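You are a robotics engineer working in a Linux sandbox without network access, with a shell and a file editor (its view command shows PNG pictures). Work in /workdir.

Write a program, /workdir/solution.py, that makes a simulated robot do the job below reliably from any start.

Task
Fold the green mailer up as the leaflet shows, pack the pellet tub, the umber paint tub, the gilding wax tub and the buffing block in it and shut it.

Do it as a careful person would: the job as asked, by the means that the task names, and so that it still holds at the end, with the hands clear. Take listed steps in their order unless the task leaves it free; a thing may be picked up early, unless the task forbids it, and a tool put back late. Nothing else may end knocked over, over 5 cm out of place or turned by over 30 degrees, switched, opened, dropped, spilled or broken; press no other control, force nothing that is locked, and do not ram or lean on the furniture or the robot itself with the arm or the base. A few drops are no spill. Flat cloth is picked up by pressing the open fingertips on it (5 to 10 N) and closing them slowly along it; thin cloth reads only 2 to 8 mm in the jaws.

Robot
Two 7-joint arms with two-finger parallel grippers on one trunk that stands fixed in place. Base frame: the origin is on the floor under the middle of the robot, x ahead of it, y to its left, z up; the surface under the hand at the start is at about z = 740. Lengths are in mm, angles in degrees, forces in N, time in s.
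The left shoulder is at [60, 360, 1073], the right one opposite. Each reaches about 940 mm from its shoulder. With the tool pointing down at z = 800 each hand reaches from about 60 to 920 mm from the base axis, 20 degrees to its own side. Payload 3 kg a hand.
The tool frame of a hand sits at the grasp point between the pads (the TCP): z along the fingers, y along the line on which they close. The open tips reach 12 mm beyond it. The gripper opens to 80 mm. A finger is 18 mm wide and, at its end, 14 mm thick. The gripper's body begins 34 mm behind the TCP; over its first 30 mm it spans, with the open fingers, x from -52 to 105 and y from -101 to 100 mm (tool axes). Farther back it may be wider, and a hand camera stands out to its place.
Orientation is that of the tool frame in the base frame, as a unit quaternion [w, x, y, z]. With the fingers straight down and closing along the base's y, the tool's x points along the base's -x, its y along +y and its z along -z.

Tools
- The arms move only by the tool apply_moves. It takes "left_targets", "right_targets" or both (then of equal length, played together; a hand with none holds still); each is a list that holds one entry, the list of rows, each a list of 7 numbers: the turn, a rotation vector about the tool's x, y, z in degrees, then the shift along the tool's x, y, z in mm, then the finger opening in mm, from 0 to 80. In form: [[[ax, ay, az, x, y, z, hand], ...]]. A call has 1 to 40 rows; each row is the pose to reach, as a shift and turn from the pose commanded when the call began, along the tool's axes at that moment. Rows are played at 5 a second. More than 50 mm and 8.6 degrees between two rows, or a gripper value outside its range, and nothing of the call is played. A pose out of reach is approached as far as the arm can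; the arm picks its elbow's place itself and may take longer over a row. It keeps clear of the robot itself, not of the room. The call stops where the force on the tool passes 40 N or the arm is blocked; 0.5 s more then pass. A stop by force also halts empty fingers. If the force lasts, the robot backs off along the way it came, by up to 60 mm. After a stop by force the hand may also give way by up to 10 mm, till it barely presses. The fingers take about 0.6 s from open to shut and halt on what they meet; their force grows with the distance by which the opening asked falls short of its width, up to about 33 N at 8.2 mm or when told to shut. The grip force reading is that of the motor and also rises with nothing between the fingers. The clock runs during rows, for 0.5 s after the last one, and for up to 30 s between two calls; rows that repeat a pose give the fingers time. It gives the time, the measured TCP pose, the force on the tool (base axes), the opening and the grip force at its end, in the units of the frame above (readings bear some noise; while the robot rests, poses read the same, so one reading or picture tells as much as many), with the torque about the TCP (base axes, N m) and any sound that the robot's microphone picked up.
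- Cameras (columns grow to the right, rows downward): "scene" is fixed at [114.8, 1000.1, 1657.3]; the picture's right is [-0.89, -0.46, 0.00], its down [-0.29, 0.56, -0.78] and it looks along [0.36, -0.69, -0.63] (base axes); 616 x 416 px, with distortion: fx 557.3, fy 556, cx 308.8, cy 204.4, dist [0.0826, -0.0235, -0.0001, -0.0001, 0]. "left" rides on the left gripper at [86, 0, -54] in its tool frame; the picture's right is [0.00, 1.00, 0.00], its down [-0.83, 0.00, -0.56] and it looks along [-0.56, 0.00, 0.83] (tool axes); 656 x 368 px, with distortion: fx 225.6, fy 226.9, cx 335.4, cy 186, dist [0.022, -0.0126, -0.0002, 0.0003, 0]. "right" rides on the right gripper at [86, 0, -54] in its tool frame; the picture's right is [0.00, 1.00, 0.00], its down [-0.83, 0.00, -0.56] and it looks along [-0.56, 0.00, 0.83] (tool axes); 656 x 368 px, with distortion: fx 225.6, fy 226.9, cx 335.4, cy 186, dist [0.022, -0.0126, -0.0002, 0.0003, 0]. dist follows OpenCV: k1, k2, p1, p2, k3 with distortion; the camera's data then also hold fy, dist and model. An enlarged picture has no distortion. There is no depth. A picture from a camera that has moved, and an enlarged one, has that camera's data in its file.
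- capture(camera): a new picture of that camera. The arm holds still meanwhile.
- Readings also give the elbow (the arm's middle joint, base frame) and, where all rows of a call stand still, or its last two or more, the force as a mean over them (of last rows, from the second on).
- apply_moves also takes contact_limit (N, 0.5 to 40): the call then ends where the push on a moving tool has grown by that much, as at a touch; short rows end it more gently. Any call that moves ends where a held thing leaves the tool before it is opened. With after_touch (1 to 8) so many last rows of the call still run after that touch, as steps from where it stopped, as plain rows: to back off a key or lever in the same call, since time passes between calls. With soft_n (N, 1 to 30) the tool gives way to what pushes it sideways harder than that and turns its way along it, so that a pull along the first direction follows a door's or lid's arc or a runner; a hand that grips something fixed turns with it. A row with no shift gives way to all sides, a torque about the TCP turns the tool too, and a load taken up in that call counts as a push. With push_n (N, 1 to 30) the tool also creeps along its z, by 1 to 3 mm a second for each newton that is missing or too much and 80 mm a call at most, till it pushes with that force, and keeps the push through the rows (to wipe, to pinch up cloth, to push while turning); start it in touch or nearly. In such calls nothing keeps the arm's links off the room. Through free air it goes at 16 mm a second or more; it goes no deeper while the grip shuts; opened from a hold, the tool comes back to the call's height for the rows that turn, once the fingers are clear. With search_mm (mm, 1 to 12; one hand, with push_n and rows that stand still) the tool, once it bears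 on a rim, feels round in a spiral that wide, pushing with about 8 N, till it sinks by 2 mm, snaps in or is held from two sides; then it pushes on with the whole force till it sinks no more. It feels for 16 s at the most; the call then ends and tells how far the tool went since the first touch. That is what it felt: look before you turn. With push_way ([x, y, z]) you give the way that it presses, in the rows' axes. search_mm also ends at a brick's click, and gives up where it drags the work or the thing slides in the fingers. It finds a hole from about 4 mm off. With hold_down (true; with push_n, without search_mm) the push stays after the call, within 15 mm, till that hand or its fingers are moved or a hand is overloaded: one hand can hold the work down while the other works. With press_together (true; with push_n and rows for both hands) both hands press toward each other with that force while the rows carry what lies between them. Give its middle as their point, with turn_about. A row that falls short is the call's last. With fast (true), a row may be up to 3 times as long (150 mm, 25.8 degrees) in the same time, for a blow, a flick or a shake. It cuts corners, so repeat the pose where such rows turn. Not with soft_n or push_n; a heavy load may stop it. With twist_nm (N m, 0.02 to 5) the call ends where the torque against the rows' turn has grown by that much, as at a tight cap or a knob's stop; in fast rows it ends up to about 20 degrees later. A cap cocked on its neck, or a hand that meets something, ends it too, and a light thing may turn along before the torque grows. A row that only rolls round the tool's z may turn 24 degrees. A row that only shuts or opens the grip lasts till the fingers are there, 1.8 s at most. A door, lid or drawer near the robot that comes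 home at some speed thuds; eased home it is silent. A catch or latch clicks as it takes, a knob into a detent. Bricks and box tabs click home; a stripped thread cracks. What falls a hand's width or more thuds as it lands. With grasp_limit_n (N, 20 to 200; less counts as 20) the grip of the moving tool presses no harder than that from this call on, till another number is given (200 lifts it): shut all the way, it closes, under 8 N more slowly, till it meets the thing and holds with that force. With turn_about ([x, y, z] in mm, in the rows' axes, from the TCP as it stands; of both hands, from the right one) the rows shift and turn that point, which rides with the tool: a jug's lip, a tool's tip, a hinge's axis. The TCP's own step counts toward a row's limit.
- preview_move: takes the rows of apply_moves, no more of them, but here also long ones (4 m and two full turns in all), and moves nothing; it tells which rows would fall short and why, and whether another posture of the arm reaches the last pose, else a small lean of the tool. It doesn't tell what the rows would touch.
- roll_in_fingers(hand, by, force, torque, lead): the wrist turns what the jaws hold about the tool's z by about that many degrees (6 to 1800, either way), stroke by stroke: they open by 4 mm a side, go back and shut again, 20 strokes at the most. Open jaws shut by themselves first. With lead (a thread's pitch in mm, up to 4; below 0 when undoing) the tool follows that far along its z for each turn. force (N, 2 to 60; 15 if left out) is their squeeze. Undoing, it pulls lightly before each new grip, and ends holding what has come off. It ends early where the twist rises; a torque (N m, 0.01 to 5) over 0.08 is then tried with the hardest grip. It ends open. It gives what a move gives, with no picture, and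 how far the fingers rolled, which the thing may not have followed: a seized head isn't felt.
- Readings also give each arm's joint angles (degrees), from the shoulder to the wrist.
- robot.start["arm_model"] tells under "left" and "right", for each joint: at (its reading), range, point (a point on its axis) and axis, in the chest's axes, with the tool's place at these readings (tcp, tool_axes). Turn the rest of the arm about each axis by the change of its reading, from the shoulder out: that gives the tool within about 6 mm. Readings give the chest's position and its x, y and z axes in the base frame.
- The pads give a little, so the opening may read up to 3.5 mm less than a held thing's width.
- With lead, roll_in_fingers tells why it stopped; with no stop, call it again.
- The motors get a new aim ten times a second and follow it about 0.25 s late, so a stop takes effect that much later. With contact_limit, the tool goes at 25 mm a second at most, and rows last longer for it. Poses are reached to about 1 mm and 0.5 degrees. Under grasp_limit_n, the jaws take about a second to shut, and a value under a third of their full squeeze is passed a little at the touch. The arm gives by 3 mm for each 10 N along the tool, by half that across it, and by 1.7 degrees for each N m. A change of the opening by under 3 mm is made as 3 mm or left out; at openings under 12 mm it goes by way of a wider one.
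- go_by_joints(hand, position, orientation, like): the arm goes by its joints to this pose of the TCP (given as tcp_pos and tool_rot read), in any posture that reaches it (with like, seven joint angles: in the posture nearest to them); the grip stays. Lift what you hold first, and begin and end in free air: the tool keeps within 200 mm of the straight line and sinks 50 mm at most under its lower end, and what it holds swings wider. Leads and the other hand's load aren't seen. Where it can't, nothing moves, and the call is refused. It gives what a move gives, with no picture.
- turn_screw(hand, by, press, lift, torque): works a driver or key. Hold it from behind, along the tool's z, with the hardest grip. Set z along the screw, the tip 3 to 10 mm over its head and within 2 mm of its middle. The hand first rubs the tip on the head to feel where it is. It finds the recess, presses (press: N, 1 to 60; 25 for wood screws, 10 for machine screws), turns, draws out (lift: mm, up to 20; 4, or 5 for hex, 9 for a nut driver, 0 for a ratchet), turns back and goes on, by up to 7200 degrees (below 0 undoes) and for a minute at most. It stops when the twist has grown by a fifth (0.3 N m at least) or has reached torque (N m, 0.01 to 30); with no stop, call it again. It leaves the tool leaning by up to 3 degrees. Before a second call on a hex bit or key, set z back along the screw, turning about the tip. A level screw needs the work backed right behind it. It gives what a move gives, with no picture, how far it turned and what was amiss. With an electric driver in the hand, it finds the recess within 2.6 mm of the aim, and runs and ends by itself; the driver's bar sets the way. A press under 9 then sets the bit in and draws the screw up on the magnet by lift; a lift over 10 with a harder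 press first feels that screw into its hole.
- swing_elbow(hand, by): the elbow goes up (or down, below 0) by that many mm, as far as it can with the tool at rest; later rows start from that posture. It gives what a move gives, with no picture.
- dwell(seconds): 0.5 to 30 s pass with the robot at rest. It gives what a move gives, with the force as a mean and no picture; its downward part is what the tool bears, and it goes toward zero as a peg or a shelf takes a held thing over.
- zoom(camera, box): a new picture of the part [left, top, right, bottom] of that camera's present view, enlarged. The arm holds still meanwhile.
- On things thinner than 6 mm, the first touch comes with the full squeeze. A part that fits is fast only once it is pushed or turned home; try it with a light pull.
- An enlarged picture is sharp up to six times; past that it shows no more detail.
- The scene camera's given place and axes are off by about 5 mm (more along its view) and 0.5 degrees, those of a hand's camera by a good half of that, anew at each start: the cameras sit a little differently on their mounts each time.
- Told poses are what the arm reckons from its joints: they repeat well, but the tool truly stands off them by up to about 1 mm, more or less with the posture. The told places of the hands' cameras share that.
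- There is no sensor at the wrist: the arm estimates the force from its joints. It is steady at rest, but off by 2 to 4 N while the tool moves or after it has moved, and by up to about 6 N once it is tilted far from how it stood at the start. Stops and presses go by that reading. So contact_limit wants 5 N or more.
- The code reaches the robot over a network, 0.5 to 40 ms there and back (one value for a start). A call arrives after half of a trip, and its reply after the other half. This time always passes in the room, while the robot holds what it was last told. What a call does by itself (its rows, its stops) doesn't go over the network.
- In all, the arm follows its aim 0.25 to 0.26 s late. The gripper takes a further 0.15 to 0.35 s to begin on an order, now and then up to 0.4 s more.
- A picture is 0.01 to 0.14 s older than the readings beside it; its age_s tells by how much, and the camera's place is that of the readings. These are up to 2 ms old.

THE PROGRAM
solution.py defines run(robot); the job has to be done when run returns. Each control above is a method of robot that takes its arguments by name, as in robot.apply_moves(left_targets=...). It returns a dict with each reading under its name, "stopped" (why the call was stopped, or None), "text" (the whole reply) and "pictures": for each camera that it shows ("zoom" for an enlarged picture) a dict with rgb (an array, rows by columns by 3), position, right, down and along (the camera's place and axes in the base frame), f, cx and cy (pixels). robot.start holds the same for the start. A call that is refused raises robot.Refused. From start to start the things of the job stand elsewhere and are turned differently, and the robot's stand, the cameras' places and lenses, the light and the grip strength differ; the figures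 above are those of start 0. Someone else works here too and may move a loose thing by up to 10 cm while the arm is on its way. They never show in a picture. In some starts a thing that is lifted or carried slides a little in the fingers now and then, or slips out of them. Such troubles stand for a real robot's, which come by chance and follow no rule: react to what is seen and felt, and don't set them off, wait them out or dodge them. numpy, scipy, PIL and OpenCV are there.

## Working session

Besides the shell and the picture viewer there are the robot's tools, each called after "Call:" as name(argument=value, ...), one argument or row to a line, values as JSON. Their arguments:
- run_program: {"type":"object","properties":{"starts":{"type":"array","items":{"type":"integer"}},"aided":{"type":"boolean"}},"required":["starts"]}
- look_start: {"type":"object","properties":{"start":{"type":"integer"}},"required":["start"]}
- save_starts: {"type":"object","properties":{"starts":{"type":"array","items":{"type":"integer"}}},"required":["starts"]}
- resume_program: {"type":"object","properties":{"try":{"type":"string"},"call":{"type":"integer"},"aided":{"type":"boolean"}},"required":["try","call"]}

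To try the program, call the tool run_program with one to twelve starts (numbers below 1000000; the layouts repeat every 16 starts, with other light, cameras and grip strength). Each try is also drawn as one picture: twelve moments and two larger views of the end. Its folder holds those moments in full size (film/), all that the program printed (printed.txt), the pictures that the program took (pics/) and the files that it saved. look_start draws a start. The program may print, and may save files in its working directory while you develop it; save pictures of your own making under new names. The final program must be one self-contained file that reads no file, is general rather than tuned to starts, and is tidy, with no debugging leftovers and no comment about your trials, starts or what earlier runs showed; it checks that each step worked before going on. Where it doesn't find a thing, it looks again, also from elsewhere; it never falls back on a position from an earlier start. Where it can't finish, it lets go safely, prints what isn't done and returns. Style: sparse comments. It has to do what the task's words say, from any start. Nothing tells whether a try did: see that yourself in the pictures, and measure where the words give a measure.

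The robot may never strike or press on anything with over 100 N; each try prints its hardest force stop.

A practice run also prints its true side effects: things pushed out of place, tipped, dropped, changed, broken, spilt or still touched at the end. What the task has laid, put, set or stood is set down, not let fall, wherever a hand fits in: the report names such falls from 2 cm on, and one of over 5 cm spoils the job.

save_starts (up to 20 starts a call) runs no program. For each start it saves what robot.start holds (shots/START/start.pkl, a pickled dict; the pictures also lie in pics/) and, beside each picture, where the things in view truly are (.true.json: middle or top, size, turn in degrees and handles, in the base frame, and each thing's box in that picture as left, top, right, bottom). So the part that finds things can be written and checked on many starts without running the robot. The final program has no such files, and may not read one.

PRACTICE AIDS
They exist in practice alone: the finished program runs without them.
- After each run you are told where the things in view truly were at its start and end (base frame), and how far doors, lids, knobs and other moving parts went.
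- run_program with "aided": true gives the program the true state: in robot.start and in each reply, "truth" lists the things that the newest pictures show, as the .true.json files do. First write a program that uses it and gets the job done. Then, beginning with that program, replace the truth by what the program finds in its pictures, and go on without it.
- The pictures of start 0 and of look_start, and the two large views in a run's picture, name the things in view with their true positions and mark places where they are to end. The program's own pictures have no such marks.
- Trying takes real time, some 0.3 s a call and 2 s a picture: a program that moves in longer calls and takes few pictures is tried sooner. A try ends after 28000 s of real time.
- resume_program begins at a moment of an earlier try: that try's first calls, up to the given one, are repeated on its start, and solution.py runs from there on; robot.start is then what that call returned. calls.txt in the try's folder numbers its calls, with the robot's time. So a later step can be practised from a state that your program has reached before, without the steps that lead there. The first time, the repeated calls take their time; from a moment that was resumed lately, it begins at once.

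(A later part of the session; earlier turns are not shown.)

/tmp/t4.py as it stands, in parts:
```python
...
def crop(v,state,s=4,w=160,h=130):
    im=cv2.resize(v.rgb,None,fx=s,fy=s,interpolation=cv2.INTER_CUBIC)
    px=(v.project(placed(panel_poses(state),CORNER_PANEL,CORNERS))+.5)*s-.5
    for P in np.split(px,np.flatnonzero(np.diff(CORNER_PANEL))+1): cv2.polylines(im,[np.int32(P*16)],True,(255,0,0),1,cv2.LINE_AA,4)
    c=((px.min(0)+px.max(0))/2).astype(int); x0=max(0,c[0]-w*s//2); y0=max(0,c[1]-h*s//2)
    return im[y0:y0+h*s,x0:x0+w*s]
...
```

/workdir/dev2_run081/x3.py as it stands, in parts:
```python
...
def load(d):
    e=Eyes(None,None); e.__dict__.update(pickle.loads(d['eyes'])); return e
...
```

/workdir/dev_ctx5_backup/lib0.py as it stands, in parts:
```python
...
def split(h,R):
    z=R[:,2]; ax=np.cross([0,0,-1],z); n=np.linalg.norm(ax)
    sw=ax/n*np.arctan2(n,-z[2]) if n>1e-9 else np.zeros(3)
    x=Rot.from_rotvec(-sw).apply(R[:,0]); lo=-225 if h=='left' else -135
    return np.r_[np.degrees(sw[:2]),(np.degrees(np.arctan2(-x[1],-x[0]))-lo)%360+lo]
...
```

```bash
cd /workdir && sed -n 520,1010p solution.py
```

```text
        view.told[2, 3] += self.lift
        view.mount(self.mounts[side])
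        return view

    def correct_height(self, by):
        """Moves everything that was seen, the cameras too, to the height at which the board was felt."""
        self.lift += by
        self.state['z'] += by
        self.board, self.bench = shifted(self.board, z=by), shifted(self.bench, z=by)

    @staticmethod
    def cover(views, state):
        """Green pixels less other pixels under the model, and the number of pixels seen under it."""
        poses = panel_poses(state)
        under = np.concatenate([view.coarse[view.silhouette(poses, 0.5) > 0] for view in views])
        return under.sum(), np.count_nonzero(under)

    def search(self, views, start, names, sizes=(16, 8, 4, 2)):
        """Moves the model's named numbers to where it covers the most green."""
        folds = [name for name in names if name in PANELS]
        merit = lambda state: self.cover(views, state)[0] - 0.25 * sum(abs(state[n] - start[n]) for n in folds)
        best, score = start, merit(start)
        for size in sizes:
            for _ in range(8):
                before = score
                for name in names:
                    steps = (-4, -2, -1, 1, 2, 4) if name in PANELS else (-0.4, 0.4) if name == 'angle' else (-1, 1)
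                    values = [best[name] + size * step for step in steps]
                    for trial in [{**best, name: v} for v in values if name not in PANELS or -8 < v < 115]:
                        best, score = max((best, score), (trial, merit(trial)), key=lambda pair: pair[1])
                if score == before:
                    break
        return best, score

    def fit(self, views, state, names, calibrate=False):
        """Lays the model's outline on the green edges; with `calibrate` it finds the cameras' mounts as well."""
        start = np.array([state[name] for name in names] + [0.0] * 12 * calibrate)
        spread = np.array([0.7 if name == 'z' else 8.0 for name in names] + ([3] * 3 + [0.3] * 3) * 2 * calibrate)

        def poses_for(values):
            if calibrate:
                self.mounts = dict(zip(SIDES, values[-12:].reshape(2, 6)))
                for view in views:
                    view.mount(self.mounts[view.side])
            return panel_poses({**state, **dict(zip(names, values))})

        def errors(values):
            poses = poses_for(values)
            gaps = [np.sum((view.project(placed(poses, numbers, points)) - edges) * normals, axis=1)
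                    for view, (numbers, points, normals, edges) in zip(views, pairs)]
            gaps = np.concatenate(gaps)
            return np.append(gaps / (1 + (gaps / 0.6) ** 2) ** 0.3, (values - start) / spread)

        values = start
        for reach in (6, 4, 3, 2.5):
            poses = poses_for(values)
            pairs = [view.outline(poses, reach) for view in views]
            values = values + least_squares(lambda change: errors(values + change), 0 * values, method='lm',
                                            diff_step=1e-4, max_nfev=8 * len(values) + 8).x
        poses_for(values)
        return {**state, **dict(zip(names, values))}

    def is_seen(self, views, state):
        score, count = self.cover(views, state)
        return count > 250 * len(views) and score > 0.5 * count

    def find_blank(self, views):
        """Looks for the flat blank all over the table."""
        plan = Plan(self.frame(0, 0, 0), 200, 1000, -600, 800)
        green = np.nansum([plan.read(view, view.green) for view in views], axis=0)
        blobs = cleaned(green > 0, (cv2.MORPH_CLOSE, 7), (cv2.MORPH_OPEN, 15))
        if not blobs:
            return False
        middle = plan.points(centroid(max(blobs, key=cv2.contourArea)))[0]
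        starts = [{**self.state, **dict(zip('xy', middle - 58 * way(a))), 'angle': a} for a in range(-180, 180, 15)]
        starts.sort(key=lambda state: -self.cover(views, state)[0])
        state = max((self.search(views, start, ('x', 'y', 'angle')) for start in starts[:3]), key=lambda r: r[1])[0]
        if self.is_seen(views, state):
            self.state = state
            return True
        return False

    def calibrate(self, views):
        state = self.search(views, self.state, ('x', 'y', 'angle'), (4, 2))[0]
        self.state = self.fit(views, state, ('x', 'y', 'angle', 'z'), calibrate=True)

    def expect(self, hopes=()):
        """Tells what the coming step should change; folds that are named stay in question from then on."""
        self.hopes = dict(hopes)
        self.loose |= set(self.hopes) & set(PANELS)

    def fix(self, folds):
        self.state.update(folds)
        self.loose -= set(folds)

    def find_mailer(self, views):
        if not self.loose:
            self.find_blank(views)
        folds, place = sorted(self.loose), ['x', 'y', 'angle']
        hoped = {**self.state, **self.hopes}
        mouth = self.frame(hoped['x'], hoped['y'], hoped['angle']) @ pose(59 * Z)
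        for view in views:
            view.overlook(apply(mouth, rectangle(-56, 56, -90, 90)))
        results = [self.search(views, hoped, folds + place, (8, 4, 2))]
        state, score = self.search(views, self.state, place + folds, (32, 16, 8, 4, 2))
        results.append((state, score - 12))
        state = self.fit(views, max(results, key=lambda result: result[1])[0], place + folds)
        if self.is_seen(views, state):
            self.state, self.hopes = state, {}
            return True
        return False

    def mosaic(self, views, plan, height=0):
        layers = [plan.read(view, view.tone, height) - self.wood[view.side] for view in views]
        return np.moveaxis(np.ma.median(np.ma.masked_invalid(layers), axis=0).filled(np.nan), -1, 0)

    def find_board(self, views):
        """Finds the board, the table's edge in front of it and the clutter around it."""
        near = apply(self.mailer, grid(range(-110, 280, 10), range(-260, 261, 10)))[None]
        for side in SIDES:
            tones = np.hstack([sample(view.tone, view.project(near)) for view in views if view.side == side])[0]
            self.wood[side] = np.median(tones[tones[:, 0] > -0.1], axis=0)
        plan = Plan(self.frame(self.state['x'], self.state['y'], 0), -400, 560, -560, 560)
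        red, blue, light = self.mosaic(views, plan)
        covered = ((abs(blue) < 0.14) & (light > -0.45)) | ((red < -0.35) & (blue < 0.3))
        blobs = cleaned(covered, (cv2.MORPH_CLOSE, 3), (cv2.MORPH_OPEN, 41))
        if not blobs:
            return False
        middle, size, angle = cv2.minAreaRect(np.float32(plan.points(max(blobs, key=cv2.contourArea))))
        self.board = self.frame(*middle, wrap(angle, 90))
        depth, width = self.board_size = np.array(size if abs(wrap(angle, 180)) < 45 else size[::-1]) / 2

        blue = self.mosaic(views, Plan(self.board, -depth - 100, -depth - 7, -200, 200), -BOARD)[1]
        profile = np.median(np.nan_to_num(blue), axis=0)[::-1]
        peak = profile[:5].argmax()
        edge = -depth - 7 - 2 * (peak + np.cumprod(profile[peak:] > 0.78 * profile[peak]).sum())
        self.bench = self.board @ pose((edge + OVERHANG_FROM, 0, 0))

        plan = Plan(self.board, edge + 10, depth + 30, -width - 400, width + 400)
        red, blue, light = self.mosaic(views, plan, -BOARD)
        foreign = ((abs(blue - 0.27) > 0.1) | (light < -0.7)) & (abs(plan.cells[..., 1]) > width + 10)
        self.clutter = [plan.points(blob) for blob in cleaned(foreign, (cv2.MORPH_CLOSE, 9), (cv2.MORPH_OPEN, 51))]
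        return 180 < depth < 320 and 280 < width < 450

    def beyond_board(self, points):
        return np.max(np.abs(apply(np.linalg.inv(self.board), points)[..., :2]) - self.board_size, axis=-1)

    def level(self, spot):
        """The height on which a thing stands at this spot; one that straddles the board's edge sits part way down."""
        if np.all(np.abs(apply(np.linalg.inv(self.mailer), spot)[:2]) < (59, 98)):
            return self.state['z'] + 3
        return self.state['z'] - BOARD * np.clip(self.beyond_board(spot) / 22, 0, 1)

    def match(self, view, name, blob):
        """How well the thing can account for this patch, and the place at which it does."""
        length, width, height = THINGS[name]
        hull = np.float32(cv2.convexHull(blob))
        aim, area = centroid(hull), cv2.contourArea(hull)
        spot, results = view.ground(aim, self.state['z'] + height / 2), []
        x, y, _ = apply(np.linalg.inv(self.bench), spot)
        if not 10 - OVERHANG_FROM < x < 400 or abs(y) > 620 or room([spot], self.clutter)[0] < 5:
            return 0, None
        # The patch shows either the whole thing or, where its side takes on the colour around it, only its top.
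        for bottom in (-height / 2, height / 2):
            for count, angle in enumerate([0] * 4 + list(range(2, 180, 2)) * (length != width)):
                place = flat(*spot, angle, self.level(spot) + height / 2)
                solid = np.vstack([footprint(name, place) + z * Z for z in (bottom, height / 2)])
                model = cv2.convexHull(np.float32(view.project(solid)))
                shared = cv2.intersectConvexConvex(hull, model)[0]
                if count > 2:
                    results.append((shared / (area + cv2.contourArea(model) - shared), place))
                spot = spot + view.ground(aim, place[2, 3]) - view.ground(centroid(model), place[2, 3])
        overlap, place = max(results, key=lambda result: result[0])
        return overlap * min(1, cv2.contourArea(blob) / area + 0.1), place

    def find_things(self, views, names=THINGS, wanted=lambda place: True):
        """Notes where the named things lie; returns (how well it matched, place) for those that were seen."""
        found = {}
        for view in views:
            for name, least, mask in thing_masks(view.tone - self.wood[view.side]):
                blobs = cleaned(mask, (cv2.MORPH_OPEN, 3), (cv2.MORPH_CLOSE, 5)) if name in names else []
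                for overlap, place in [self.match(view, name, blob) for blob in blobs if cv2.contourArea(blob) > 80]:
                    if overlap > max(least, found.get(name, [0])[0]) and wanted(place):
                        found[name] = overlap, place
        self.things.update({name: place for name, (_, place) in found.items()})
        return found


def drag_blank(arms, frames):
    """Cages the blank by two opposite inside corners and leads it through as many of the poses as it can.

    Returns how far the board's top lies above the frame's origin.
    """
    def finger(side, corner, frame, z, slack=0):
        return frame @ at((*side * (corner + slack * np.sign(corner)), z), -90 * side * np.sign(corner[1]))

    def usable(corner, frame):
        azimuth = wrap(heading(frame) + np.degrees(np.arctan2(corner[1], corner[0])))
        return 20 <= azimuth <= 160 and all(arms.reaches(side, finger(side, corner, frame, 0, 5)) for side in SIDES)

    corners = np.array([(76 * sx, 159 * sy) for sx in (1, -1) for sy in SIDES])
    counts = [np.cumprod([usable(corner, frame) for frame in frames]).sum() for corner in corners]
    if max(counts) < 2:
        raise Unfinished('the blank lies out of reach')
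    corner, frames = corners[np.argmax(counts)], frames[:max(counts)]
    first = lambda side, z: finger(side, corner, frames[0], z, 9)
    last = lambda side, z: finger(side, corner, frames[-1], z, 4)
    arms.both(*[[(first(side, 150), 0), first(side, 14)] for side in SIDES])
    felt = {}
    for side in SIDES:
        if arms.go(side, [first(side, -9)], step=2, contact_limit=7) and arms.tip(side)[2] > -5:
            felt[side] = arms.tip(side)[2] + arms.force(side)[2] / 20
        arms.go(side, [first(side, felt.get(side, 1) + 0.3)])
    board = np.mean(list(felt.values()) or 0.0)
    height = {side: felt.get(side, board + 0.6) + 0.3 for side in SIDES}
    arms.mark()
    arms.both(*[[finger(side, corner, frame, height[side]) for frame in frames] for side in SIDES], step=9)
    arms.mark()
    arms.both(*[[last(side, height[side] + 0.7), last(side, 120)] for side in SIDES])
    return board


def raise_front_wall(arms):
    """A finger gets under the wall where it overhangs the table's edge. Returns False if the table is in the way."""
    hold = lambda z, x=26: at((x, 20, z), 180, 20, part=TOE)
    push = lambda x, z, lean: at((x, -25, z), 0, lean, part=HEEL)
    arc = lambda angle: push(*((-59, 1.5) + 48 * way(180 - angle) + 1.5 * way(270 - angle)), min(29 + angle / 3, 40))
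    arms.both([(at((20, 60, 150), -130), 80), hold(20)], [(at((-126, -170, 200)), 0)])
    arms.go(LEFT, [hold(2), hold(-4.5, 24), hold(-4.5, 24)], step=3)
    arms.mark()
    arms.go(RIGHT, [push(-126, 70, 20), push(-126, 10, 20)])
    if arms.go(RIGHT, [push(-126, -22, 20), push(-109, -22, 20)], step=5, contact_limit=15):
        return False
    arms.go(RIGHT, [push(-109, -10, 25), push(-107, 0, 29), push(-106, 8, 32), arc(20)], step=2.5)
    arms.go(RIGHT, [arc(a) for a in (*range(30, 131, 10), 131, 131)], step=8)
    arms.dwell(8)
    arms.mark()
    arms.go(RIGHT, [arc(100), arc(70), push(-105, 55, 35), push(-110, 110, 15)], step=25, slack=30)
    arms.mark()
    arms.both([shifted(hold(130), 34)], [at((-110, -150, 200))], slack=30)
    return True


def pinch_front_wall(arms, side, y, lean=24, z=36):
    spot = lambda x, height: at((x, y, height), -90 * side, lean)
    arms.go(side, [(spot(-68, 100), 60), spot(-68, z), spot(-62, z)] + [(spot(-59, z), 0)] * 6, grasp_limit_n=200)
    if not 0.5 < arms.opening(side) < 9:
        raise Snag('the front wall is not between the fingers')
    arms.mark()
    return spot(-59, z)


def let_go(arms, side, held):
    arms.grip(side, 44)
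    arms.go(side, [shifted(held, -7, 0, 70)])
    arms.mark()


def slide_box(arms, goal):
    held = pinch_front_wall(arms, RIGHT, -30, 10)
    arms.carry(RIGHT, [goal @ held] * 2, step=15)
    arms.grip(RIGHT, 44)
    arms.go(RIGHT, [goal @ shifted(held, -7, 0, 70)])


def hook(x, y, z):
    return at((x, y, z), tilt=58, part=(9, 40, -12))


def hook_at(angle, y=82.5):
    x, z = (59, 1.5) + 186 * way(angle) + 1.5 * way(angle - 90)
    return hook(x, y, z)


def raise_back_wall(arms, angle):
    """One hand hooks under the tuck flap and swings lid and wall up; the other holds the blank down."""
    arms.go(LEFT, [(at((200, 200, 260), tilt=20), 80)])
    if angle < 25:
        held = pinch_front_wall(arms, RIGHT, 50, 10, 32)
        rolled = lambda by: hinge((0, -149, 0), X, by) @ held
        arms.go(LEFT, [hook(250, 170, 70)])
        arms.carry(RIGHT, [rolled(18)], step=25)
        arms.go(LEFT, [hook(247, 140, 51), hook(247, 76, 51)], step=30)
        arms.check_hold(RIGHT)
        arms.both([hook(247, 76, 51), hook(241, 83, 51)], [rolled(14), held, held], step=12)
        let_go(arms, RIGHT, held)
        arms.go(RIGHT, [(at((0, -15, 85)), 80), at((0, -15, 18))])
        arms.both([hook_at(15.5)], [at((0, -15, -3))] * 3, step=3.5)
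        arms.go(LEFT, [hook_at(a) for a in np.linspace(20, 92, 13)], step=15)
        angle = 42
        arms.go(LEFT, [hook_at(a) for a in (80, 60, angle)], step=25)
        arms.go(RIGHT, [at((0, -15, 80)), at((-20, -120, 90), 20)])
    else:
        angle -= 10
        arms.go(LEFT, [hook_at(angle, 170), hook_at(angle)])
    arms.go(RIGHT, [(at((0, -197, 80), 90), 70), at((0, -197, 14), 90)])
    arms.go(RIGHT, [at((0, -197, -4), 90)] * 3, step=3)
    arms.mark()
    arms.go(LEFT, [hook_at(a) for a in np.linspace(angle, 138, 18)], step=15)
    arms.dwell(10)
    arms.go(LEFT, [hook_at(a) for a in (115, 100, 80, 62)] + [hook_at(58, 170)], step=25)
    arms.mark()
    arms.both([at((80, 240, 280), -30)], [at((0, -197, 120), 90)])


def fold_ears(arms, side, back_wall, ends):
    """The other hand has the front wall."""
    def finger(end, angle):
        wall = back_wall + 6 if end > 0 else 90
        x, y = (59 + 35 / np.tan(np.radians(wall)), 95) + 42 * way(90 + angle) + 11.5 * way(angle)
        if end < 0:
            return at((-x, y, 31), part=(0, -47, 12), side=side)
        share = np.clip(angle / 90, 0, 1)
        return at((x, y, 35), -50 * (1 - share), 25 - 13 * share, part=(0, -47, 12), side=side)

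    for end in ends:
        outside = shifted(finger(end, -10), y=35 * side)
        arms.go(side, [(shifted(outside, z=70), 80), outside, finger(end, -10)])
        arms.go(side, [finger(end, a) for a in (*range(0, 91, 15), 102, 114, 126, 138)], step=15)
        arms.dwell(6)
        arms.go(side, [finger(end, a) for a in (110, 85, 60)] + [shifted(finger(end, 60), 0, 30 * side, 70)], step=25)
        arms.mark()


def on_side_wall(angle, reach, off=1.5):
    return (-5, *((98, 1.5) + reach * way(angle) + off * way(angle - 90)))


def raise_side_wall(arms, side, held):
    """Rolling the box against the pinned panel sets the crease, so that a finger fits under the panel."""
    pin = lambda y, z: at((-5, y, z), tilt=20, part=(0, 14, 12), side=side)
    rolled = lambda by: hinge((0, 98 * side, 1.5), -side * X, by) @ held
    arms.go(side, [(pin(203, 70), 0), pin(203, 14)])
    arms.go(side, [pin(203, -3)] * 3, step=3.5)
    arms.carry(-side, [rolled(a) for a in np.linspace(5, 42 if side == RIGHT else 39, 9)], step=20, slack=20)
    arms.dwell(4)
    arms.carry(-side, [rolled(29)], step=20)
    arms.go(side, [pin(203, 25), pin(259, 50)])
    arms.mark()
    arms.carry(-side, [rolled(22), rolled(15)], step=20)
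    arms.carry(-side, [rolled(8), rolled(3), held], step=20, contact_limit=18)
    arms.mark()
    if apart(arms.place(-side), held)[0] > 7:
        raise Snag('the mailer slid in the fingers')
    under = lambda point, tilt=44: at(point, tilt=tilt, part=(0, 40, -3), side=side)
    arc = lambda angle, reach=118: under(on_side_wall(angle, reach), np.interp(angle, (15, 90), (44, 15)))
    arms.go(side, [(under((-5, 250, 60)), 80), under((-5, 240, 26)), arc(12)], step=25)
    arms.go(side, [arc(a) for a in np.linspace(21, 90, 9)], step=20)
    arms.dwell(4)
    arms.go(side, [arc(70), arc(50), arc(38), arc(38, 170), shifted(arc(38, 170), z=70)], step=25)
    arms.mark()


def level_hand(point, lean, part):
    return at(point, 90, lean, part=part)


LEVEL_APPROACH = [at((-50, 240, 220)), at((-10, 220, 150), 90, -40)]


def on_ears(x, z, y=101):
    return level_hand((x, y, z), -78, (-9, 0, 3))


def reach_over_ears(arms, x):
    arms.go(LEFT, [(place, 80) for place in LEVEL_APPROACH] + [on_ears(x, 85, 150), on_ears(x, 70)])
    arms.mark()


def draw_ears(arms, walls, by):
    """The left fingers lie on the top edges of two ears; a millimetre of their travel turns an end wall by a degree."""
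    place, opening = arms.goal[LEFT]
    x = apply(np.linalg.inv(arms.frame) @ place, TIP)[0]
    z = np.interp(np.mean(walls + by / 2), (76, 84, 90), (55.5, 54, 51.5))
    drawn = on_ears(x + (by[0] - by[1]) / 2, z), np.clip(opening - sum(by), 30, 80)
    arms.go(LEFT, [on_ears(x, z)] * 3 + [drawn] * 3, step=5)


def leave_level(arms):
    here = arms.place(LEFT)
    arms.go(LEFT, [shifted(here, z=14), shifted(here, 0, 60, 25)] + LEVEL_APPROACH[::-1], step=30)
    arms.mark()


def roll_side_wall(arms, side, curled):
    """Stands the wall up and rolls the inner wall over the ears; one that is curled already is taken lower down."""
    def push(a):
        if curled:
            return at(on_side_wall(a, 46, 2), tilt=np.interp(a, (45, 90), (44, 20)), part=(0, 40, 12), side=side)
        return at(on_side_wall(a, 100, 3), tilt=np.interp(a, (30, 90), (30, 10)), part=(0, -39, 12), side=side)

    def over(a):
        y, z = (96, 58) + 42 * way(90 + a) + 3.5 * way(a)
        part = (0, np.interp(a, (60, 90), (-39, -25)), 12)
        return at((-5, y, z), tilt=10 * (1 - a / 90), part=part, side=side)

    inside = lambda y, z, width=50, tilt=0: (at((-5, y, z), tilt=tilt, part=(0, -width / 2, 12), side=side), width)
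    if curled:
        arms.go(side, [(shifted(push(30), z=80), 80), shifted(push(30), 0, 8 * side, 8), push(34)], step=25)
    else:
        arms.go(side, [(shifted(push(34), 0, 50 * side, 60), 50), shifted(push(34), y=35 * side), push(34)])
    arms.go(side, [push(a) for a in np.linspace(34, 88, 5)], step=20)
    arms.go(side, [inside(54, 63, 50, 20)] * 2 if curled else [over(a) for a in range(15, 91, 15)], step=15)
    arms.go(side, [inside(55, 50), inside(56, 40), inside(60, 30), inside(62, 21)], step=8)
    arms.go(side, [inside(70, 19, 34)] * 2 + [inside(80, 19, 22)] * 2, step=8)


def click_side_wall(arms, side):
    """A hard squeeze brings the tabs over their slots; under a light one the palm can push them home."""
    astride = lambda z, width: (at((-2, 95, z), side=side), width)
    clicked = lambda: arms.heard.count('click') >= 2
    arms.heard = ''
    for squeeze, depth in ((8, 8.5), (7.3, 7), (8, 5.5), (6, 5.5)):
        arms.go(side, [astride(19, 20)] * 2 + [astride(21, 0)] * 6, step=8, grasp_limit_n=200)
        arms.go(side, [astride(21, 14)] * 5)
        arms.go(side, [astride(21, squeeze)] * 5)
        arms.go(side, [astride(z, squeeze) for z in np.repeat((13, 10), 3)], step=12)
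        if not clicked():
            arms.go(side, [astride(depth, squeeze)] * 3)
        arms.go(side, [astride(17, squeeze)] * 3 + [astride(17, 20)] * 3)
        if clicked():
            return True
    return False


def push_back(arms, side, width, start, goal):
    """Shoves a round tub toward the back wall, where the upright lid leaves the hand no room."""
    behind, end = at((start[0] - width / 2 - 12, start[1], 18)), goal[0] - 0.445 * width - 9
    over = shifted(behind, z=arms.tip(side)[2] - 18)
    shove = [behind, at((end, goal[1], 18)), at((end - 6, goal[1], 18))]
    arms.go(side, [over] + [(over, 0.45 * width)] * 3 + shove, step=12)


def drag_by_top(arms, side, top, goal):
    """Slides a thing over the box's floor under the shut fingertips."""
    start = np.clip(top[:2], (-42, -63), (8, 63))
    arms.go(side, [at((-15, 0, 130))] + [(at((*start, 90)), 0)] * 6 + [at((*start, 66))], grasp_limit_n=200)
    arms.mark()
    arms.go(side, [at((*start, top[2] + 8))], step=5, contact_limit=15)
    if not arms.go(side, [at((*start, top[2] - 7))], step=2, contact_limit=7) or arms.tip(side)[2] > top[2] + 6:
        raise Snag('the fingers missed its top')
    z, end = arms.tip(side)[2] + arms.force(side)[2] / 20 - 1.5, start + goal - top[:2]
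    arms.go(side, [at((*start, z)), at((*end, z)), at((*end, z)), at((*end, z + 10))], step=6)


def fold_wing(arms, side, tuck_x):
    """The other hand steadies the upright lid by the tuck flap."""
    grasp = lambda x, z: at((x, 50, z), -90, 20, side=-side)

    def finger(angle):
        x, y = (61, 87) + 38 * way(90 + angle) + 11.5 * way(angle)
        return at((x, y, 130), -45 * (1 - np.clip(angle / 90, 0, 1)), 15, part=(0, -47, 12), side=side)

    arms.go(-side, [(grasp(tuck_x, 260), 60), grasp(tuck_x, 201)] + [(grasp(59.5, 201), 0)] * 6, grasp_limit_n=200)
    if not 0.5 < arms.opening(-side) < 9:
        raise Snag('the tuck flap is not between the fingers')
    arms.mark()
    outside = shifted(finger(-12), y=40 * side)
    arms.go(side, [(shifted(outside, -90, 20 * side, 30), 80), shifted(outside, z=30), outside, finger(-12)])
    arms.go(side, [finger(a) for a in (7, 26, 45, 60, 75, 90, 102, 114, 125, 135, 145, 153, 160)], step=15)
    arms.dwell(6)
    arms.go(side, [finger(135), finger(105), finger(75), shifted(finger(75), -20, 50 * side, 20)], step=25)
    arms.mark()
    arms.grip(-side, 50)
    arms.go(-side, [grasp(59.5, 265)])


def on_lid(slope, reach=114.4, off=0.0):
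    """(x, z) of a point of the lid, which stands `slope` degrees open; by default the tuck flap's hinge."""
    return (59, 59.5) + reach * way(180 - slope) + off * way(90 - slope)


def on_tuck(slope, fold, reach, off=1.5):
    return on_lid(slope) + reach * way(180 - slope + fold) + off * way(90 - slope + fold)


def across(point, tilt, part=TIP, side=LEFT):
    """The fingers close along x; the hand tilts toward the front."""
    return at((point[0], 0, point[1]), -90, 0, -tilt, part, side)


def hold_box(arms):
    spot = lambda z, y=92.5: level_hand((0, y, z), -85, HEEL)
    arms.go(LEFT, [(place, 70) for place in LEVEL_APPROACH] + [spot(90, 150), spot(72)])
    arms.go(LEFT, [spot(56.5)] * 3, step=4)
    if arms.tip(LEFT)[2] < 67.5:
        raise Snag('the hand missed the top of the wall')
    arms.mark()


def crease_tuck(arms, tuck_x):
```

```bash
cd /workdir && sed -n 1010,1505p solution.py
```

```text
def crease_tuck(arms, tuck_x):
    """A pinch starts the fold; the palm then presses the flap's edge down."""
    def pinch(share):
        tilt = 36 * share
        return across(on_lid(90 + 8 * share) + 21 * way(90 + tilt) - (0, 2.5 * share), tilt, side=RIGHT)

    def palm(slope, fold, z=0):
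        part = (0, -np.interp(fold, (20, 60), (25, 38)), -34)
        return across(on_tuck(slope, fold, 52, 0) + (0, z), np.interp(fold, (25, 80, 115), (4, 14, 33)), part, RIGHT)

    over = shifted(pinch(0), tuck_x - 59)
    arms.go(RIGHT, [(shifted(over, z=60), 56), over] + [(pinch(0), 0)] * 5, grasp_limit_n=200)
    if not 0.5 < arms.opening(RIGHT) < 9:
        raise Snag('the tuck flap is not between the fingers')
    arms.go(RIGHT, [pinch(share) for share in (0.25, 0.5, 0.75, 1)])
    arms.dwell(3)
    arms.go(RIGHT, [across(on_lid(92) + 21 * way(114), 24, side=RIGHT)])
    arms.grip(RIGHT, 80)
    arms.go(RIGHT, [palm(90, 24, 12), palm(90, 24)])
    arms.mark()
    arms.go(RIGHT, [palm(np.interp(fold, (35, 112), (89, 85)), fold) for fold in np.linspace(35, 112, 10)], step=10)
    arms.dwell(6)
    arms.go(RIGHT, [palm(85, 95), palm(85, 80), palm(87, 62), palm(88, 55, 20), palm(88, 55, 70)], step=15)
    arms.mark()


def lower_lid(arms):
    """Bends the lid down once, so that it stays about half shut."""
    def finger(slope):
        x, z = on_lid(slope, 92, 1.5)
        return at((x, 0, z), part=TOE)

    arms.go(RIGHT, [(shifted(finger(108), z=110), 60), finger(108)])
    arms.go(RIGHT, [finger(slope) for slope in (*range(98, 7, -10), 4)], step=18)
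    arms.dwell(4)
    arms.go(RIGHT, [finger(15), finger(30), finger(45), finger(60), at((-20, -120, 260))], step=25)
    arms.mark()


def cap(slope, x=0, z=0):
    """The shut left fingers stand behind the back wall while the palm keeps the lid at `slope`."""
    tilt = 0.42 * slope - 1
    up, front, normal = way(90 - tilt), way(180 - tilt), way(90 - slope)
    tip = np.zeros(2)
    for _ in range(4):
        reach = np.clip((61 - tip[1]) / up[1], 0, 36)
        tip[0] = 61.5 + max(-14 * front[0], -(14 + reach / 3) * front[0] - reach * up[0])
        tip[1] += (1.5 - (tip + 46 * up + 98 * front - (59, 59.5)) @ normal) / normal[1]
    return across(tip + (x - 6, z), -tilt)


def shut_lid(arms):
    """The right hand keeps the tuck flap folded under while the left palm brings the lid down."""
    push = lambda point: at((point[0], -10, point[1]), 0, 45, part=HEEL)
    arms.both([(at((70, 40, 220), -90), 0), cap(40, 14, 50), cap(40, 12)], [(at((-110, -120, 220), 0, 20), 60)])
    arms.mark()
    arms.both([cap(33)], [push((-115, 160)), push(on_tuck(34, 15, 33))])
    arms.go(RIGHT, [push(on_tuck(34, fold, 33)) for fold in (40, 55, 68, 80, 92, 104, 116, 116)], step=6)
    steps = ((27, 117, 31), (27, 117, 31), (22, 116, 26), (22, 116, 26), (18, 113, 20), (18, 113, 20))
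    arms.both([cap(slope) for slope, _, _ in steps], [push(on_tuck(*step)) for step in steps], step=5)
    arms.go(RIGHT, [push((-70, 80)), push((-110, 85))], step=10)
    for slope in (12, 6, 0, -4):
        arms.go(LEFT, [cap(slope, 2)] * 2, step=4)
        if slope > 0 and arms.force(LEFT)[2] > 16:
            break
    else:
        arms.dwell(4)
    arms.mark()
    arms.both([cap(0, 6, 12), cap(0, 30, 130)], [push((-120, 110)), at((-110, -120, 220), 0, 20)], step=25)


def best_grasp(name, place, neighbours, tall):
    """The yaw that keeps the open fingers clearest of the neighbours and the hand of tall things, and the room left."""
    length, width, _ = THINGS[name]
    reach = width / 2 + 10
    fingers = grid((-9, 9), (-reach - 14, -reach, reach, reach + 14))
    body = np.r_[grid((-31, 20), np.linspace(-101, 101, 7)), grid((-108, -70, 52), (-17, 17))]

    def free(yaw):
        hand = flat(*place[:2, 3], yaw)
        return min(room(apply(hand, fingers), neighbours).min(), room(apply(hand, body), tall).min() - 8, 14)

    along = wrap(heading(place), 180)
    yaws = range(-120, 121, 15) if length == width else [y for y in along + np.array([-180, 0, 180]) if abs(y) < 125]
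    yaw = max(yaws, key=lambda yaw: free(yaw) - abs(yaw) / 60)
    return yaw, free(yaw)


def slide_path(start, bench):
    """The poses by which the blank gets from `start` to the origin; a big turn is made within easy reach."""
    middle = pose((48, 0, 0))
    legs = [np.append((start @ middle)[:2, 3], heading(start)), np.array([48.0, 0, 0])]
    if abs(legs[0][2]) > 25:
        pivot = np.clip(bench[0, 3] + legs[0][0], 490, 580) - bench[0, 3]
        legs[1:1] = [np.array([pivot, 0, angle]) for angle in (legs[0][2], np.sign(legs[0][2]) * 15)]
    steps = [np.linspace(a, b, int(np.abs((b - a) / (8, 8, 3)).max()) + 1, endpoint=False)
             for a, b in zip(legs, legs[1:])]
    return [flat(*step) @ np.linalg.inv(middle) for step in (*np.vstack(steps), legs[-1])]


BOX_OUTLINES = [rectangle(-63, 63, -101, 101), rectangle(50, 75, -137, 137)]
EASY_REACH = 520
UPRIGHT = 88
# Where each thing is set down in the box, and where it is pushed from there.
SEATS = {'pellet tub': [(0, 28), (28, 48)], 'umber paint tub': [(-8, -10), (35, 0)],
         'gilding wax tub': [(-26, 38)], 'buffing block': [(-12, -41)]}
# From where the hands look: (point, yaw, lean), mirrored for the right hand.
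SURVEY = [((-90, 160, 320), 0, -10), ((-30, 190, 300), -90, 0), ((50, 190, 240), -140, 0)]
VANTAGES = [((10, 290, 290), 0, -10), ((150, 330, 280), 0, -10), ((-50, 200, 300), 0, -10),
            ((220, 200, 320), -90, 0), ((-30, 400, 290), 0, -10)]


class Job:
    def __init__(self, robot):
        self.arms = Arms(robot)
        self.eyes = Eyes(robot, self.arms)
        self.vantages = list(VANTAGES)
        self.locked, self.packed = set(), {}
        self.board_felt = self.ears_strained = False

    def attempt(self, what, step, done, tries=3):
        """Repeats a step until a new look shows that it is done."""
        for _ in range(tries):
            if done():
                return
            try:
                step()
            except Snag as snag:
                print('%s: %s' % (what, snag))
                self.eyes.expect()
                self.arms.back_out()
            self.look()
        if not done():
            raise Unfinished(what)

    def local(self, place):
        return np.linalg.inv(self.arms.frame) @ place

    def fold(self, part, side=None):
        return self.eyes.state[panel(part, side)]

    def views_from(self, point, yaw, lean, frame=None):
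        origin = np.eye(4) if frame is None else self.local(frame)
        self.arms.both(*[[(origin @ at(point, yaw, lean, side=side), 80)] for side in SIDES])
        self.arms.settle()
        self.arms.mark()
        return [self.eyes.view(side) for side in SIDES]

    def survey(self):
        eyes = self.eyes
        for x, y in ((570, 70), (570, -110), (570, 250), (700, 70)):
            self.arms.frame = eyes.frame(x, y, 0)
            views = self.views_from(*SURVEY[0])
            if eyes.find_blank(views):
                self.arms.frame = eyes.frame(*apply(eyes.mailer, (48, 0))[:2], 0)
                for vantage in SURVEY[1:]:
                    views += self.views_from(*vantage)
                eyes.calibrate(views)
                if eyes.find_board(views):
                    return
                self.views_from(*SURVEY[1])
        raise Unfinished('finding the mailer on its board')

    def look(self):
        """Finds the mailer's place and folds. The cameras keep out of the front wall's plane."""
        x = -130 if self.locked else -60
        for point in ((x, 180, 330), (x + 50, 230, 380), (x + 130, 180, 380)):
            if self.eyes.find_mailer(self.views_from(point, -90, 0)):
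                self.arms.frame = self.eyes.mailer
                return
        raise Unfinished('finding the mailer again')

    def unseen(self):
        return [name for name in THINGS if name not in self.eyes.things and name not in self.packed]

    def look_for_things(self):
        """Looks from one place after another until the things whose places are unknown have been seen clearly."""
        doubtful, views = self.unseen(), []
        for vantage in self.vantages:
            if doubtful:
                views += self.views_from(*vantage, self.eyes.bench)
                found = self.eyes.find_things(views, doubtful)
                doubtful = [name for name in doubtful if found.get(name, [0])[0] < 0.8]
        if self.unseen():
            raise Unfinished('finding the ' + ' and the '.join(self.unseen()))

    def thing(self, name):
        return self.local(self.eyes.things[name])

    def others(self, name):
        return [footprint(other, self.thing(other)) for other in self.eyes.things if other != name]

    def hover(self, side, name, yaw):
        """Looks at the thing from above and returns how far it lies from where it was thought to be."""
        arms, eyes, before = self.arms, self.eyes, self.eyes.things[name]
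        spot = lambda z: at((*self.thing(name)[:2, 3], z), yaw)
        for z in (110, 190):
            arms.go(side, [(spot(max(arms.tip(side)[2], z)), THINGS[name][1] + 20), spot(z)])
            if eyes.find_things([eyes.view(side)], [name], lambda place: apart(place, before)[0] < 150):
                return apart(before, eyes.things[name])[0]
        self.vantages.append(self.vantages.pop(0))
        raise Snag('the %s is not where it was' % name)

    def pick(self, name, tall=()):
        """Returns the hand that holds the thing just above where it lay."""
        arms, eyes, (length, width, height) = self.arms, self.eyes, THINGS[name]
        side = LEFT if self.thing(name)[1, 3] > 0 else RIGHT
        tall = [*tall, *(apply(np.linalg.inv(arms.frame), outline) for outline in eyes.clutter)]
        for _ in range(4):
            yaw = best_grasp(name, self.thing(name), self.others(name), tall)[0]
            if self.hover(side, name, yaw) < 15:
                break
        yaw += wrap(heading(self.thing(name)) - yaw, 180) * (length != width)
        x, y, middle = self.thing(name)[:3, 3]
        spot = lambda z: at((x, y, max(middle - height / 2 + 12, 3) + z), yaw)
        arms.mark()
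        arms.go(side, [spot(35)])
        if arms.go(side, [spot(0)], step=5, contact_limit=9) and apart(arms.place(side), spot(0))[0] > 5:
            raise Snag('a finger came down on the %s' % name)
        arms.grip(side, 0, grasp_limit_n=20)
        if not height - 6 < arms.opening(side) < width + 6:
            raise Snag('the %s is not between the fingers' % name)
        arms.mark()
        arms.carry(side, [spot(14)], step=30)
        del eyes.things[name]
        return side

    def way_back(self):
        return max(EASY_REACH - self.eyes.bench[0, 3], 0)

    def swept(self):
        """The parts of the board over which the blank and the fingers will pass."""
        path, back = slide_path(self.local(self.eyes.mailer), self.eyes.bench), self.way_back()
        return [np.vstack([apply(frame, CORNERS) for frame in path]), rectangle(218, 284, 80, 275),
                rectangle(-60, back + 60, -224, 224), rectangle(back - 46, back + 30, -338, 338)]

    def free_spot(self, name):
        length, width, _ = THINGS[name]
        radius = np.hypot(length, width) / 2 if length > width else width / 2
        here = self.thing(name)[:2, 3]
        side = LEFT if here[1] > 0 else RIGHT
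        spots = grid(range(-40, 321, 8), side * np.arange(180, 441, 8))
        beyond = self.eyes.beyond_board(apply(self.arms.frame, spots))
        spots = spots[(beyond < -width / 2 - 3) & (room(spots, self.swept()) > radius + 9)
                      & (room(spots, self.others(name)) > radius + 16)]
        spots = [spot for spot in spots if self.arms.reaches(side, flat(*spot, 0))]
        if not spots:
            raise Unfinished('setting the %s aside' % name)
        return min(spots, key=lambda spot: np.linalg.norm(spot - here)), radius

    def move_aside(self, name):
        arms, (spot, radius) = self.arms, self.free_spot(name)
        side = self.pick(name)
        here, yaw = arms.tip(side), heading(arms.place(side) @ pose(rotation=DOWN))
        over = 52 if room(np.linspace(here[:2], spot, 12), self.others(name)).min() < radius + 25 else 26
        arms.carry(side, [at((*here[:2], over), yaw), at((*spot, over), yaw)], step=30)
        arms.carry(side, [at((*spot, 12.5), yaw)], step=6)
        arms.grip(side, THINGS[name][1] + 12)
        arms.go(side, [at((*spot, 110), yaw)])
        arms.mark()

    def clear_the_way(self):
        self.arms.frame = self.eyes.bench
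        for _ in range(9):
            self.eyes.things.clear()
            self.look_for_things()
            names = [name for name in THINGS if room(footprint(name, self.thing(name)), self.swept()).min() < 3]
            if not names:
                return
            try:
                self.move_aside(names[0])
            except Snag as snag:
                print('clearing the board:', snag)
                self.arms.back_out()
        raise Unfinished('clearing the board')

    def blank_is_placed(self):
        start = np.linalg.inv(self.eyes.bench) @ self.eyes.mailer
        return self.board_felt and abs(start[0, 3]) < 5 and abs(start[1, 3]) < 15 and abs(heading(start)) < 3

    def place_blank(self):
        self.arms.frame = self.eyes.bench
        self.eyes.correct_height(drag_blank(self.arms, slide_path(self.local(self.eyes.mailer), self.eyes.bench)))
        self.board_felt = True

    def slide_to(self, place, within):
        def slide():
            self.eyes.expect({'x': place[0, 3], 'y': place[1, 3], 'angle': heading(place)})
            slide_box(self.arms, self.local(place))
            self.arms.frame = place

        self.attempt('sliding the mailer', slide,
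                     lambda: max(apart(place, self.eyes.mailer) / np.array([within, 8])) < 1)

    def raise_front(self):
        if self.fold('front wall') < 12 and not self.blank_is_placed():
            return self.place_blank()
        self.eyes.expect({'front wall': 73})
        if not raise_front_wall(self.arms):
            self.eyes.bench = self.eyes.bench @ pose((-8, 0, 0))
            raise Snag('the blank does not overhang the table far enough')

    def raise_back(self):
        self.eyes.expect({'back wall': 75})
        raise_back_wall(self.arms, self.fold('back wall'))

    def loose_ears(self, side):
        return [end for end, name in EARS.items() if self.fold(name, side) < 65]

    def fold_side(self, side, ends):
        self.eyes.expect({panel(EARS[end], side): 79 for end in ends})
        held = pinch_front_wall(self.arms, -side, -60 * side)
        fold_ears(self.arms, side, self.fold('back wall'), ends)
        let_go(self.arms, -side, held)

    def lift_side(self, side):
        self.eyes.expect({panel('outer wall', side): 46})
        held = pinch_front_wall(self.arms, -side, -60 * side)
        raise_side_wall(self.arms, side, held)
        let_go(self.arms, -side, held)

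    def right_end_walls(self):
        """Until one side is locked the end walls lean out, and their ears would prop the side wall open."""
        names = ('front wall', 'back wall')
        walls = np.array([self.fold(name) for name in names])
        reach_over_ears(self.arms, (walls[0] - walls[1]) / 2)
        for slack in (0, 1.5, 1.5, 2, 2, 3):
            by = np.clip(UPRIGHT - walls, -4, 7)
            if abs(by).max() < slack:
                return
            draw_ears(self.arms, walls, by)
            self.eyes.expect(zip(names, walls + by))
            self.eyes.find_mailer([self.eyes.view(RIGHT)])
            walls = np.array([self.fold(name) for name in names])
        raise Snag('the end walls did not come upright')

    def lock_side(self, side):
        """Only the left hand can lie level on the ears, so the right side is locked first."""
        arms, first = self.arms, not self.locked
        if first and self.ears_strained:
            self.ears_strained = False
            return self.fold_side(LEFT, EARS)
        self.ears_strained = True
        curled = self.fold('wall top', side) + self.fold('inner wall', side) > 70
        held = self.right_end_walls() if first else pinch_front_wall(arms, -side, -60 * side)
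        self.eyes.expect({panel(part, side): 55 for part in ('outer wall', 'wall top', 'inner wall')})
        roll_side_wall(arms, side, curled)
        if click_side_wall(arms, side):
            self.locked.add(side)
            self.eyes.expect({'back wall': 89})
            self.eyes.fix({'front wall': 89.5, **{panel(part, side): angle for part, angle in LOCKED.items()}})
        arms.go(side, [(at((-2, 95, z), side=side), 30) for z in (22, 95)], step=25)
        arms.mark()
        if first:
            arms.go(side, [at((-40, 220, 200), -30, side=side)])
            leave_level(arms)
        else:
            let_go(arms, -side, held)

    def is_inside(self, place):
        return np.all(np.abs(self.local(place)[:2, 3]) < (56, 88))

    def note_packed(self):
        for name in [name for name, place in self.eyes.things.items() if self.is_inside(place)]:
            self.packed[name] = self.local(self.eyes.things.pop(name))[:3, 3]

    def look_into_box(self, side):
        self.arms.go(side, [(at((-15, 0, 115)), 80)])
        self.arms.mark()
        self.eyes.find_things([self.eyes.view(side)], THINGS, self.is_inside)
        self.note_packed()

    def make_room(self, name):
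        """Slides the box aside if it stands in the way of the hand that is to pick the thing."""
        place = self.thing(name)
        shifts = np.sign(place[1, 3]) * np.arange(0, 121, 20)
        by = next((y for y in shifts if best_grasp(name, shifted(place, y=y), [], BOX_OUTLINES)[1] > 0), shifts[-1])
        self.slide_to(self.eyes.mailer @ pose((0, -by, 0)), 10)

    def pack(self, name):
        arms, (x, y) = self.arms, SEATS[name][0]
        self.make_room(name)
        side = self.pick(name, BOX_OUTLINES)
        here, start = arms.tip(side), arms.place(side)
        wide = side * max(abs(here[1]), 290)
        path = [shifted(start, z=55 - here[2]), shifted(start, 0, wide - here[1], 55 - here[2])]
        path += map(at, [(-30, wide, 60), (-20, 200 * side, 92), (-10, y, 92), (x, y, 75), (x, y, 34)])
        arms.carry(side, path, step=30)
        arms.carry(side, [at((x, y, 17))], step=6)
        arms.grip(side, THINGS[name][1] + 8)
        arms.mark()
        self.stow(side, name)

    def reseat(self, name):
        side = LEFT if self.eyes.mailer[1, 3] > 0 else RIGHT
        drag_by_top(self.arms, side, self.packed[name] + THINGS[name][2] / 2 * Z, SEATS[name][0])
        self.stow(side, name)

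    def stow(self, side, name):
        if len(SEATS[name]) > 1:
            push_back(self.arms, side, THINGS[name][1], *SEATS[name])
        self.arms.go(side, [at((*self.arms.tip(side)[:2] - (2, 0), 75))])
        self.look_into_box(side)

    def tuck_x(self):
        return self.eyes.point_of('tuck flap', (258, 0, 1.5))[0]

    def bend_wing(self, side):
        self.eyes.expect({panel('lid wing', side): 95})
        fold_wing(self.arms, side, self.tuck_x())

    def prepare_lid(self):
        self.eyes.expect({'tuck flap': 62, 'lid': 50})
        hold_box(self.arms)
        if self.fold('tuck flap') < 40:
            crease_tuck(self.arms, self.tuck_x())
        lower_lid(self.arms)
        leave_level(self.arms)

    def shut(self):
        self.eyes.expect({'tuck flap': 88, 'lid': 91})
        shut_lid(self.arms)

    def lay_out(self):
        self.survey()
        self.clear_the_way()
        self.look()
        self.attempt('sliding the blank to the table edge', self.place_blank, self.blank_is_placed, 6)

    def fold_box(self):
        self.attempt('raising the front wall', self.raise_front, lambda: self.fold('front wall') > 58, 7)
        self.attempt('raising the back wall', self.raise_back, lambda: self.fold('back wall') > 58)
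        self.slide_to(self.eyes.bench @ pose((self.way_back(), 0, 0)), 9)
        for side in SIDES:
            self.attempt('folding the %s ears' % HAND[side], lambda: self.fold_side(side, self.loose_ears(side)),
                         lambda: not self.loose_ears(side))
        for side in (RIGHT, LEFT):
            self.attempt('raising the %s wall' % HAND[side], lambda: self.lift_side(side),
                         lambda: self.fold('outer wall', side) > 30)
            self.attempt('locking the %s wall' % HAND[side], lambda: self.lock_side(side),
                         lambda: side in self.locked, 5)

    def fill_box(self):
        """A thing that fell into the box is slid to its seat, out of the way of the others and of the lid's flaps."""
        reseated = []
        self.eyes.things.clear()
        for _ in range(14):
            self.look_for_things()
            self.look()
            self.note_packed()
            astray = [name for name, spot in self.packed.items() if reseated.count(name) < 2
                      and spot[0] < 14 and np.linalg.norm(spot[:2] - SEATS[name][-1]) > 16]
            names = astray + [name for name in THINGS if name not in self.packed]
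            if not names:
                return
            reseated += astray[:1]
            try:
                (self.reseat if astray else self.pack)(names[0])
            except Snag as snag:
                print('packing the %s: %s' % (names[0], snag))
                self.arms.back_out()
                self.look()
                self.eyes.things.clear()
                self.look_into_box(LEFT)
            if self.unseen():
                self.look()
        raise Unfinished('packing the ' + ' and the '.join(names))

    def close_box(self):
        y = self.eyes.mailer[1, 3]
        self.slide_to(shifted(self.eyes.mailer, y=np.clip(y, 0, 100) - y), 30)
        for side in (RIGHT, LEFT):
            self.attempt('folding the %s wing' % HAND[side], lambda: self.bend_wing(side),
                         lambda: self.fold('lid wing', side) > 82)
        self.attempt('folding the tuck flap', self.prepare_lid,
                     lambda: self.fold('tuck flap') > 40 and self.fold('lid') > 35)
        self.attempt('shutting the lid', self.shut, lambda: self.fold('lid') > 82)

    def stages(self):
        return [('laying the blank out', self.lay_out), ('folding the mailer', self.fold_box),
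                ('packing it', self.fill_box), ('shutting it', self.close_box)]


def run(robot):
    job = Job(robot)
    stages = job.stages()
    try:
        while stages:
            stages[0][1]()
            del stages[0]
    except (Snag, Unfinished, robot.Refused) as trouble:
        print('Not done: %s. The trouble: %s.' % (', '.join(what for what, _ in stages), trouble))
        with contextlib.suppress(Snag):
            job.arms.back_out()
    else:
        print('The mailer is folded, packed and shut.')
```

```bash
cd /workdir && ls runs/084_start103/film; ls runs/084_start103/pics | grep png | tail -24 | tr '\n' ' '; cat runs/084_start103/pics/$(ls runs/084_start103/pics | grep json | tail -1)
```

```text
00_0s.png
01_23s.png
02_60s.png
03_89s.png
04_116s.png
05_168s.png
06_214s.png
07_303s.png
08_375s.png
09_466s.png
10_646s.png
11_710s.png
285_right.png 297_right.png 299_left.png 300_right.png 302_right.png 313_right.png 315_left.png 316_right.png 322_left.png 323_right.png 325_right.png 336_right.png 338_left.png 339_right.png 345_left.png 346_right.png 357_left.png 358_right.png 369_left.png 370_right.png 389_left.png 390_right.png 405_left.png 406_right.png {"position": [376.0, -154.4, 1144.7], "right": [-0.9975, 0.0696, -0.003], "down": [0.0557, 0.8237, 0.5644], "along": [0.0417, 0.5628, -0.8255], "f": 225.6, "cx": 335.4, "cy": 186.0, "fy": 226.9, "dist": [0.022, -0.0126, -0.0002, 0.0003, 0], "model": "radial", "age_s": 0.122}
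```

```bash
cd /workdir && cat > sheet.py <<'EOF'
import sys, glob, json, os
from PIL import Image, ImageDraw
run = sys.argv[1]
dirs = sorted(glob.glob('runs/%s_start*' % run), key=lambda d: int(d.split('start')[1]))
W, H = 330, 230
ins = Image.new('RGB', (4 * W, 3 * H)); end = Image.new('RGB', (4 * W, 3 * H))
for k, d in enumerate(dirs):
    js = sorted(glob.glob(d + '/pics/*.json'))
    js = [j for j in js if 'true' not in j]
    low = [j for j in js if 915 < json.load(open(j))['position'][2] < 945]
    im = Image.open(low[-1][:-5] + '.png').crop((170, 30, 500, 260))
    ImageDraw.Draw(im).text((4, 4), d.split('_')[1] + ' ' + os.path.basename(low[-1]), fill='yellow')
    ins.paste(im, (k % 4 * W, k // 4 * H))
    im = Image.open(js[-1][:-5] + '.png').crop((330, 20, 610, 215)).resize((W, H), Image.LANCZOS)
    ImageDraw.Draw(im).text((4, 4), d.split('_')[1] + ' ' + os.path.basename(js[-1]), fill='yellow')
    end.paste(im, (k % 4 * W, k // 4 * H))
ins.save('sheet_%s_in.png' % run); end.save('sheet_%s_end.png' % run)
EOF
python3 sheet.py 084
```

```text
(no output)
```

View /workdir/sheet_084_in.png

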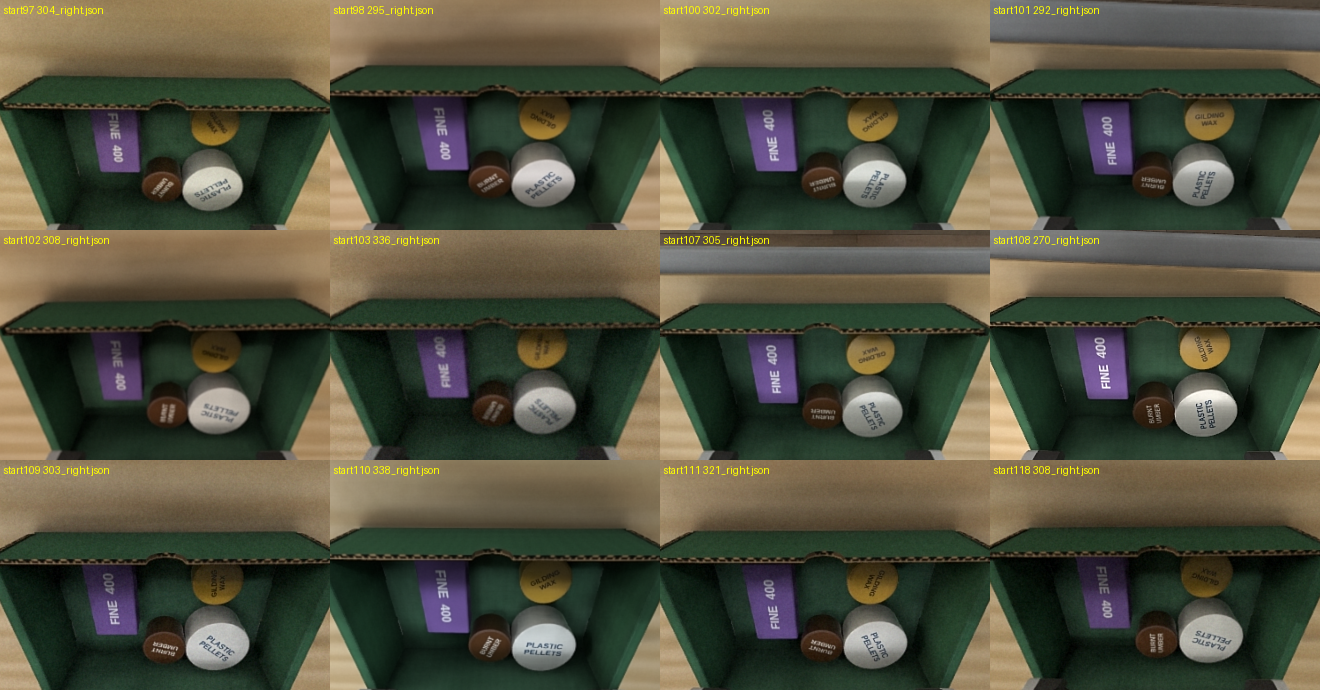

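```bash
cd /workdir && python3 - <<'EOF'
import glob
from PIL import Image, ImageDraw
dirs = sorted(glob.glob('runs/084_start*'), key=lambda d: int(d.split('start')[1]))
W, H = 340, 230
s = Image.new('RGB', (4*W, 3*H))
for k, d in enumerate(dirs):
    f = sorted(glob.glob(d + '/film/*.png'))[-1]
    im = Image.open(f).convert('RGB')
    print(d, im.size)
    im = im.resize((W, H), Image.LANCZOS)
    ImageDraw.Draw(im).text((4, 4), d.split('_')[1], fill='yellow')
    s.paste(im, (k % 4 * W, k // 4 * H))
s.save('sheet_084_film.png')
EOF
```

```text
runs/084_start97 (640, 400)
runs/084_start98 (640, 400)
runs/084_start100 (640, 400)
runs/084_start101 (640, 400)
runs/084_start102 (640, 400)
runs/084_start103 (640, 400)
runs/084_start107 (640, 400)
runs/084_start108 (640, 400)
runs/084_start109 (640, 400)
runs/084_start110 (640, 400)
runs/084_start111 (640, 400)
runs/084_start118 (640, 400)
```

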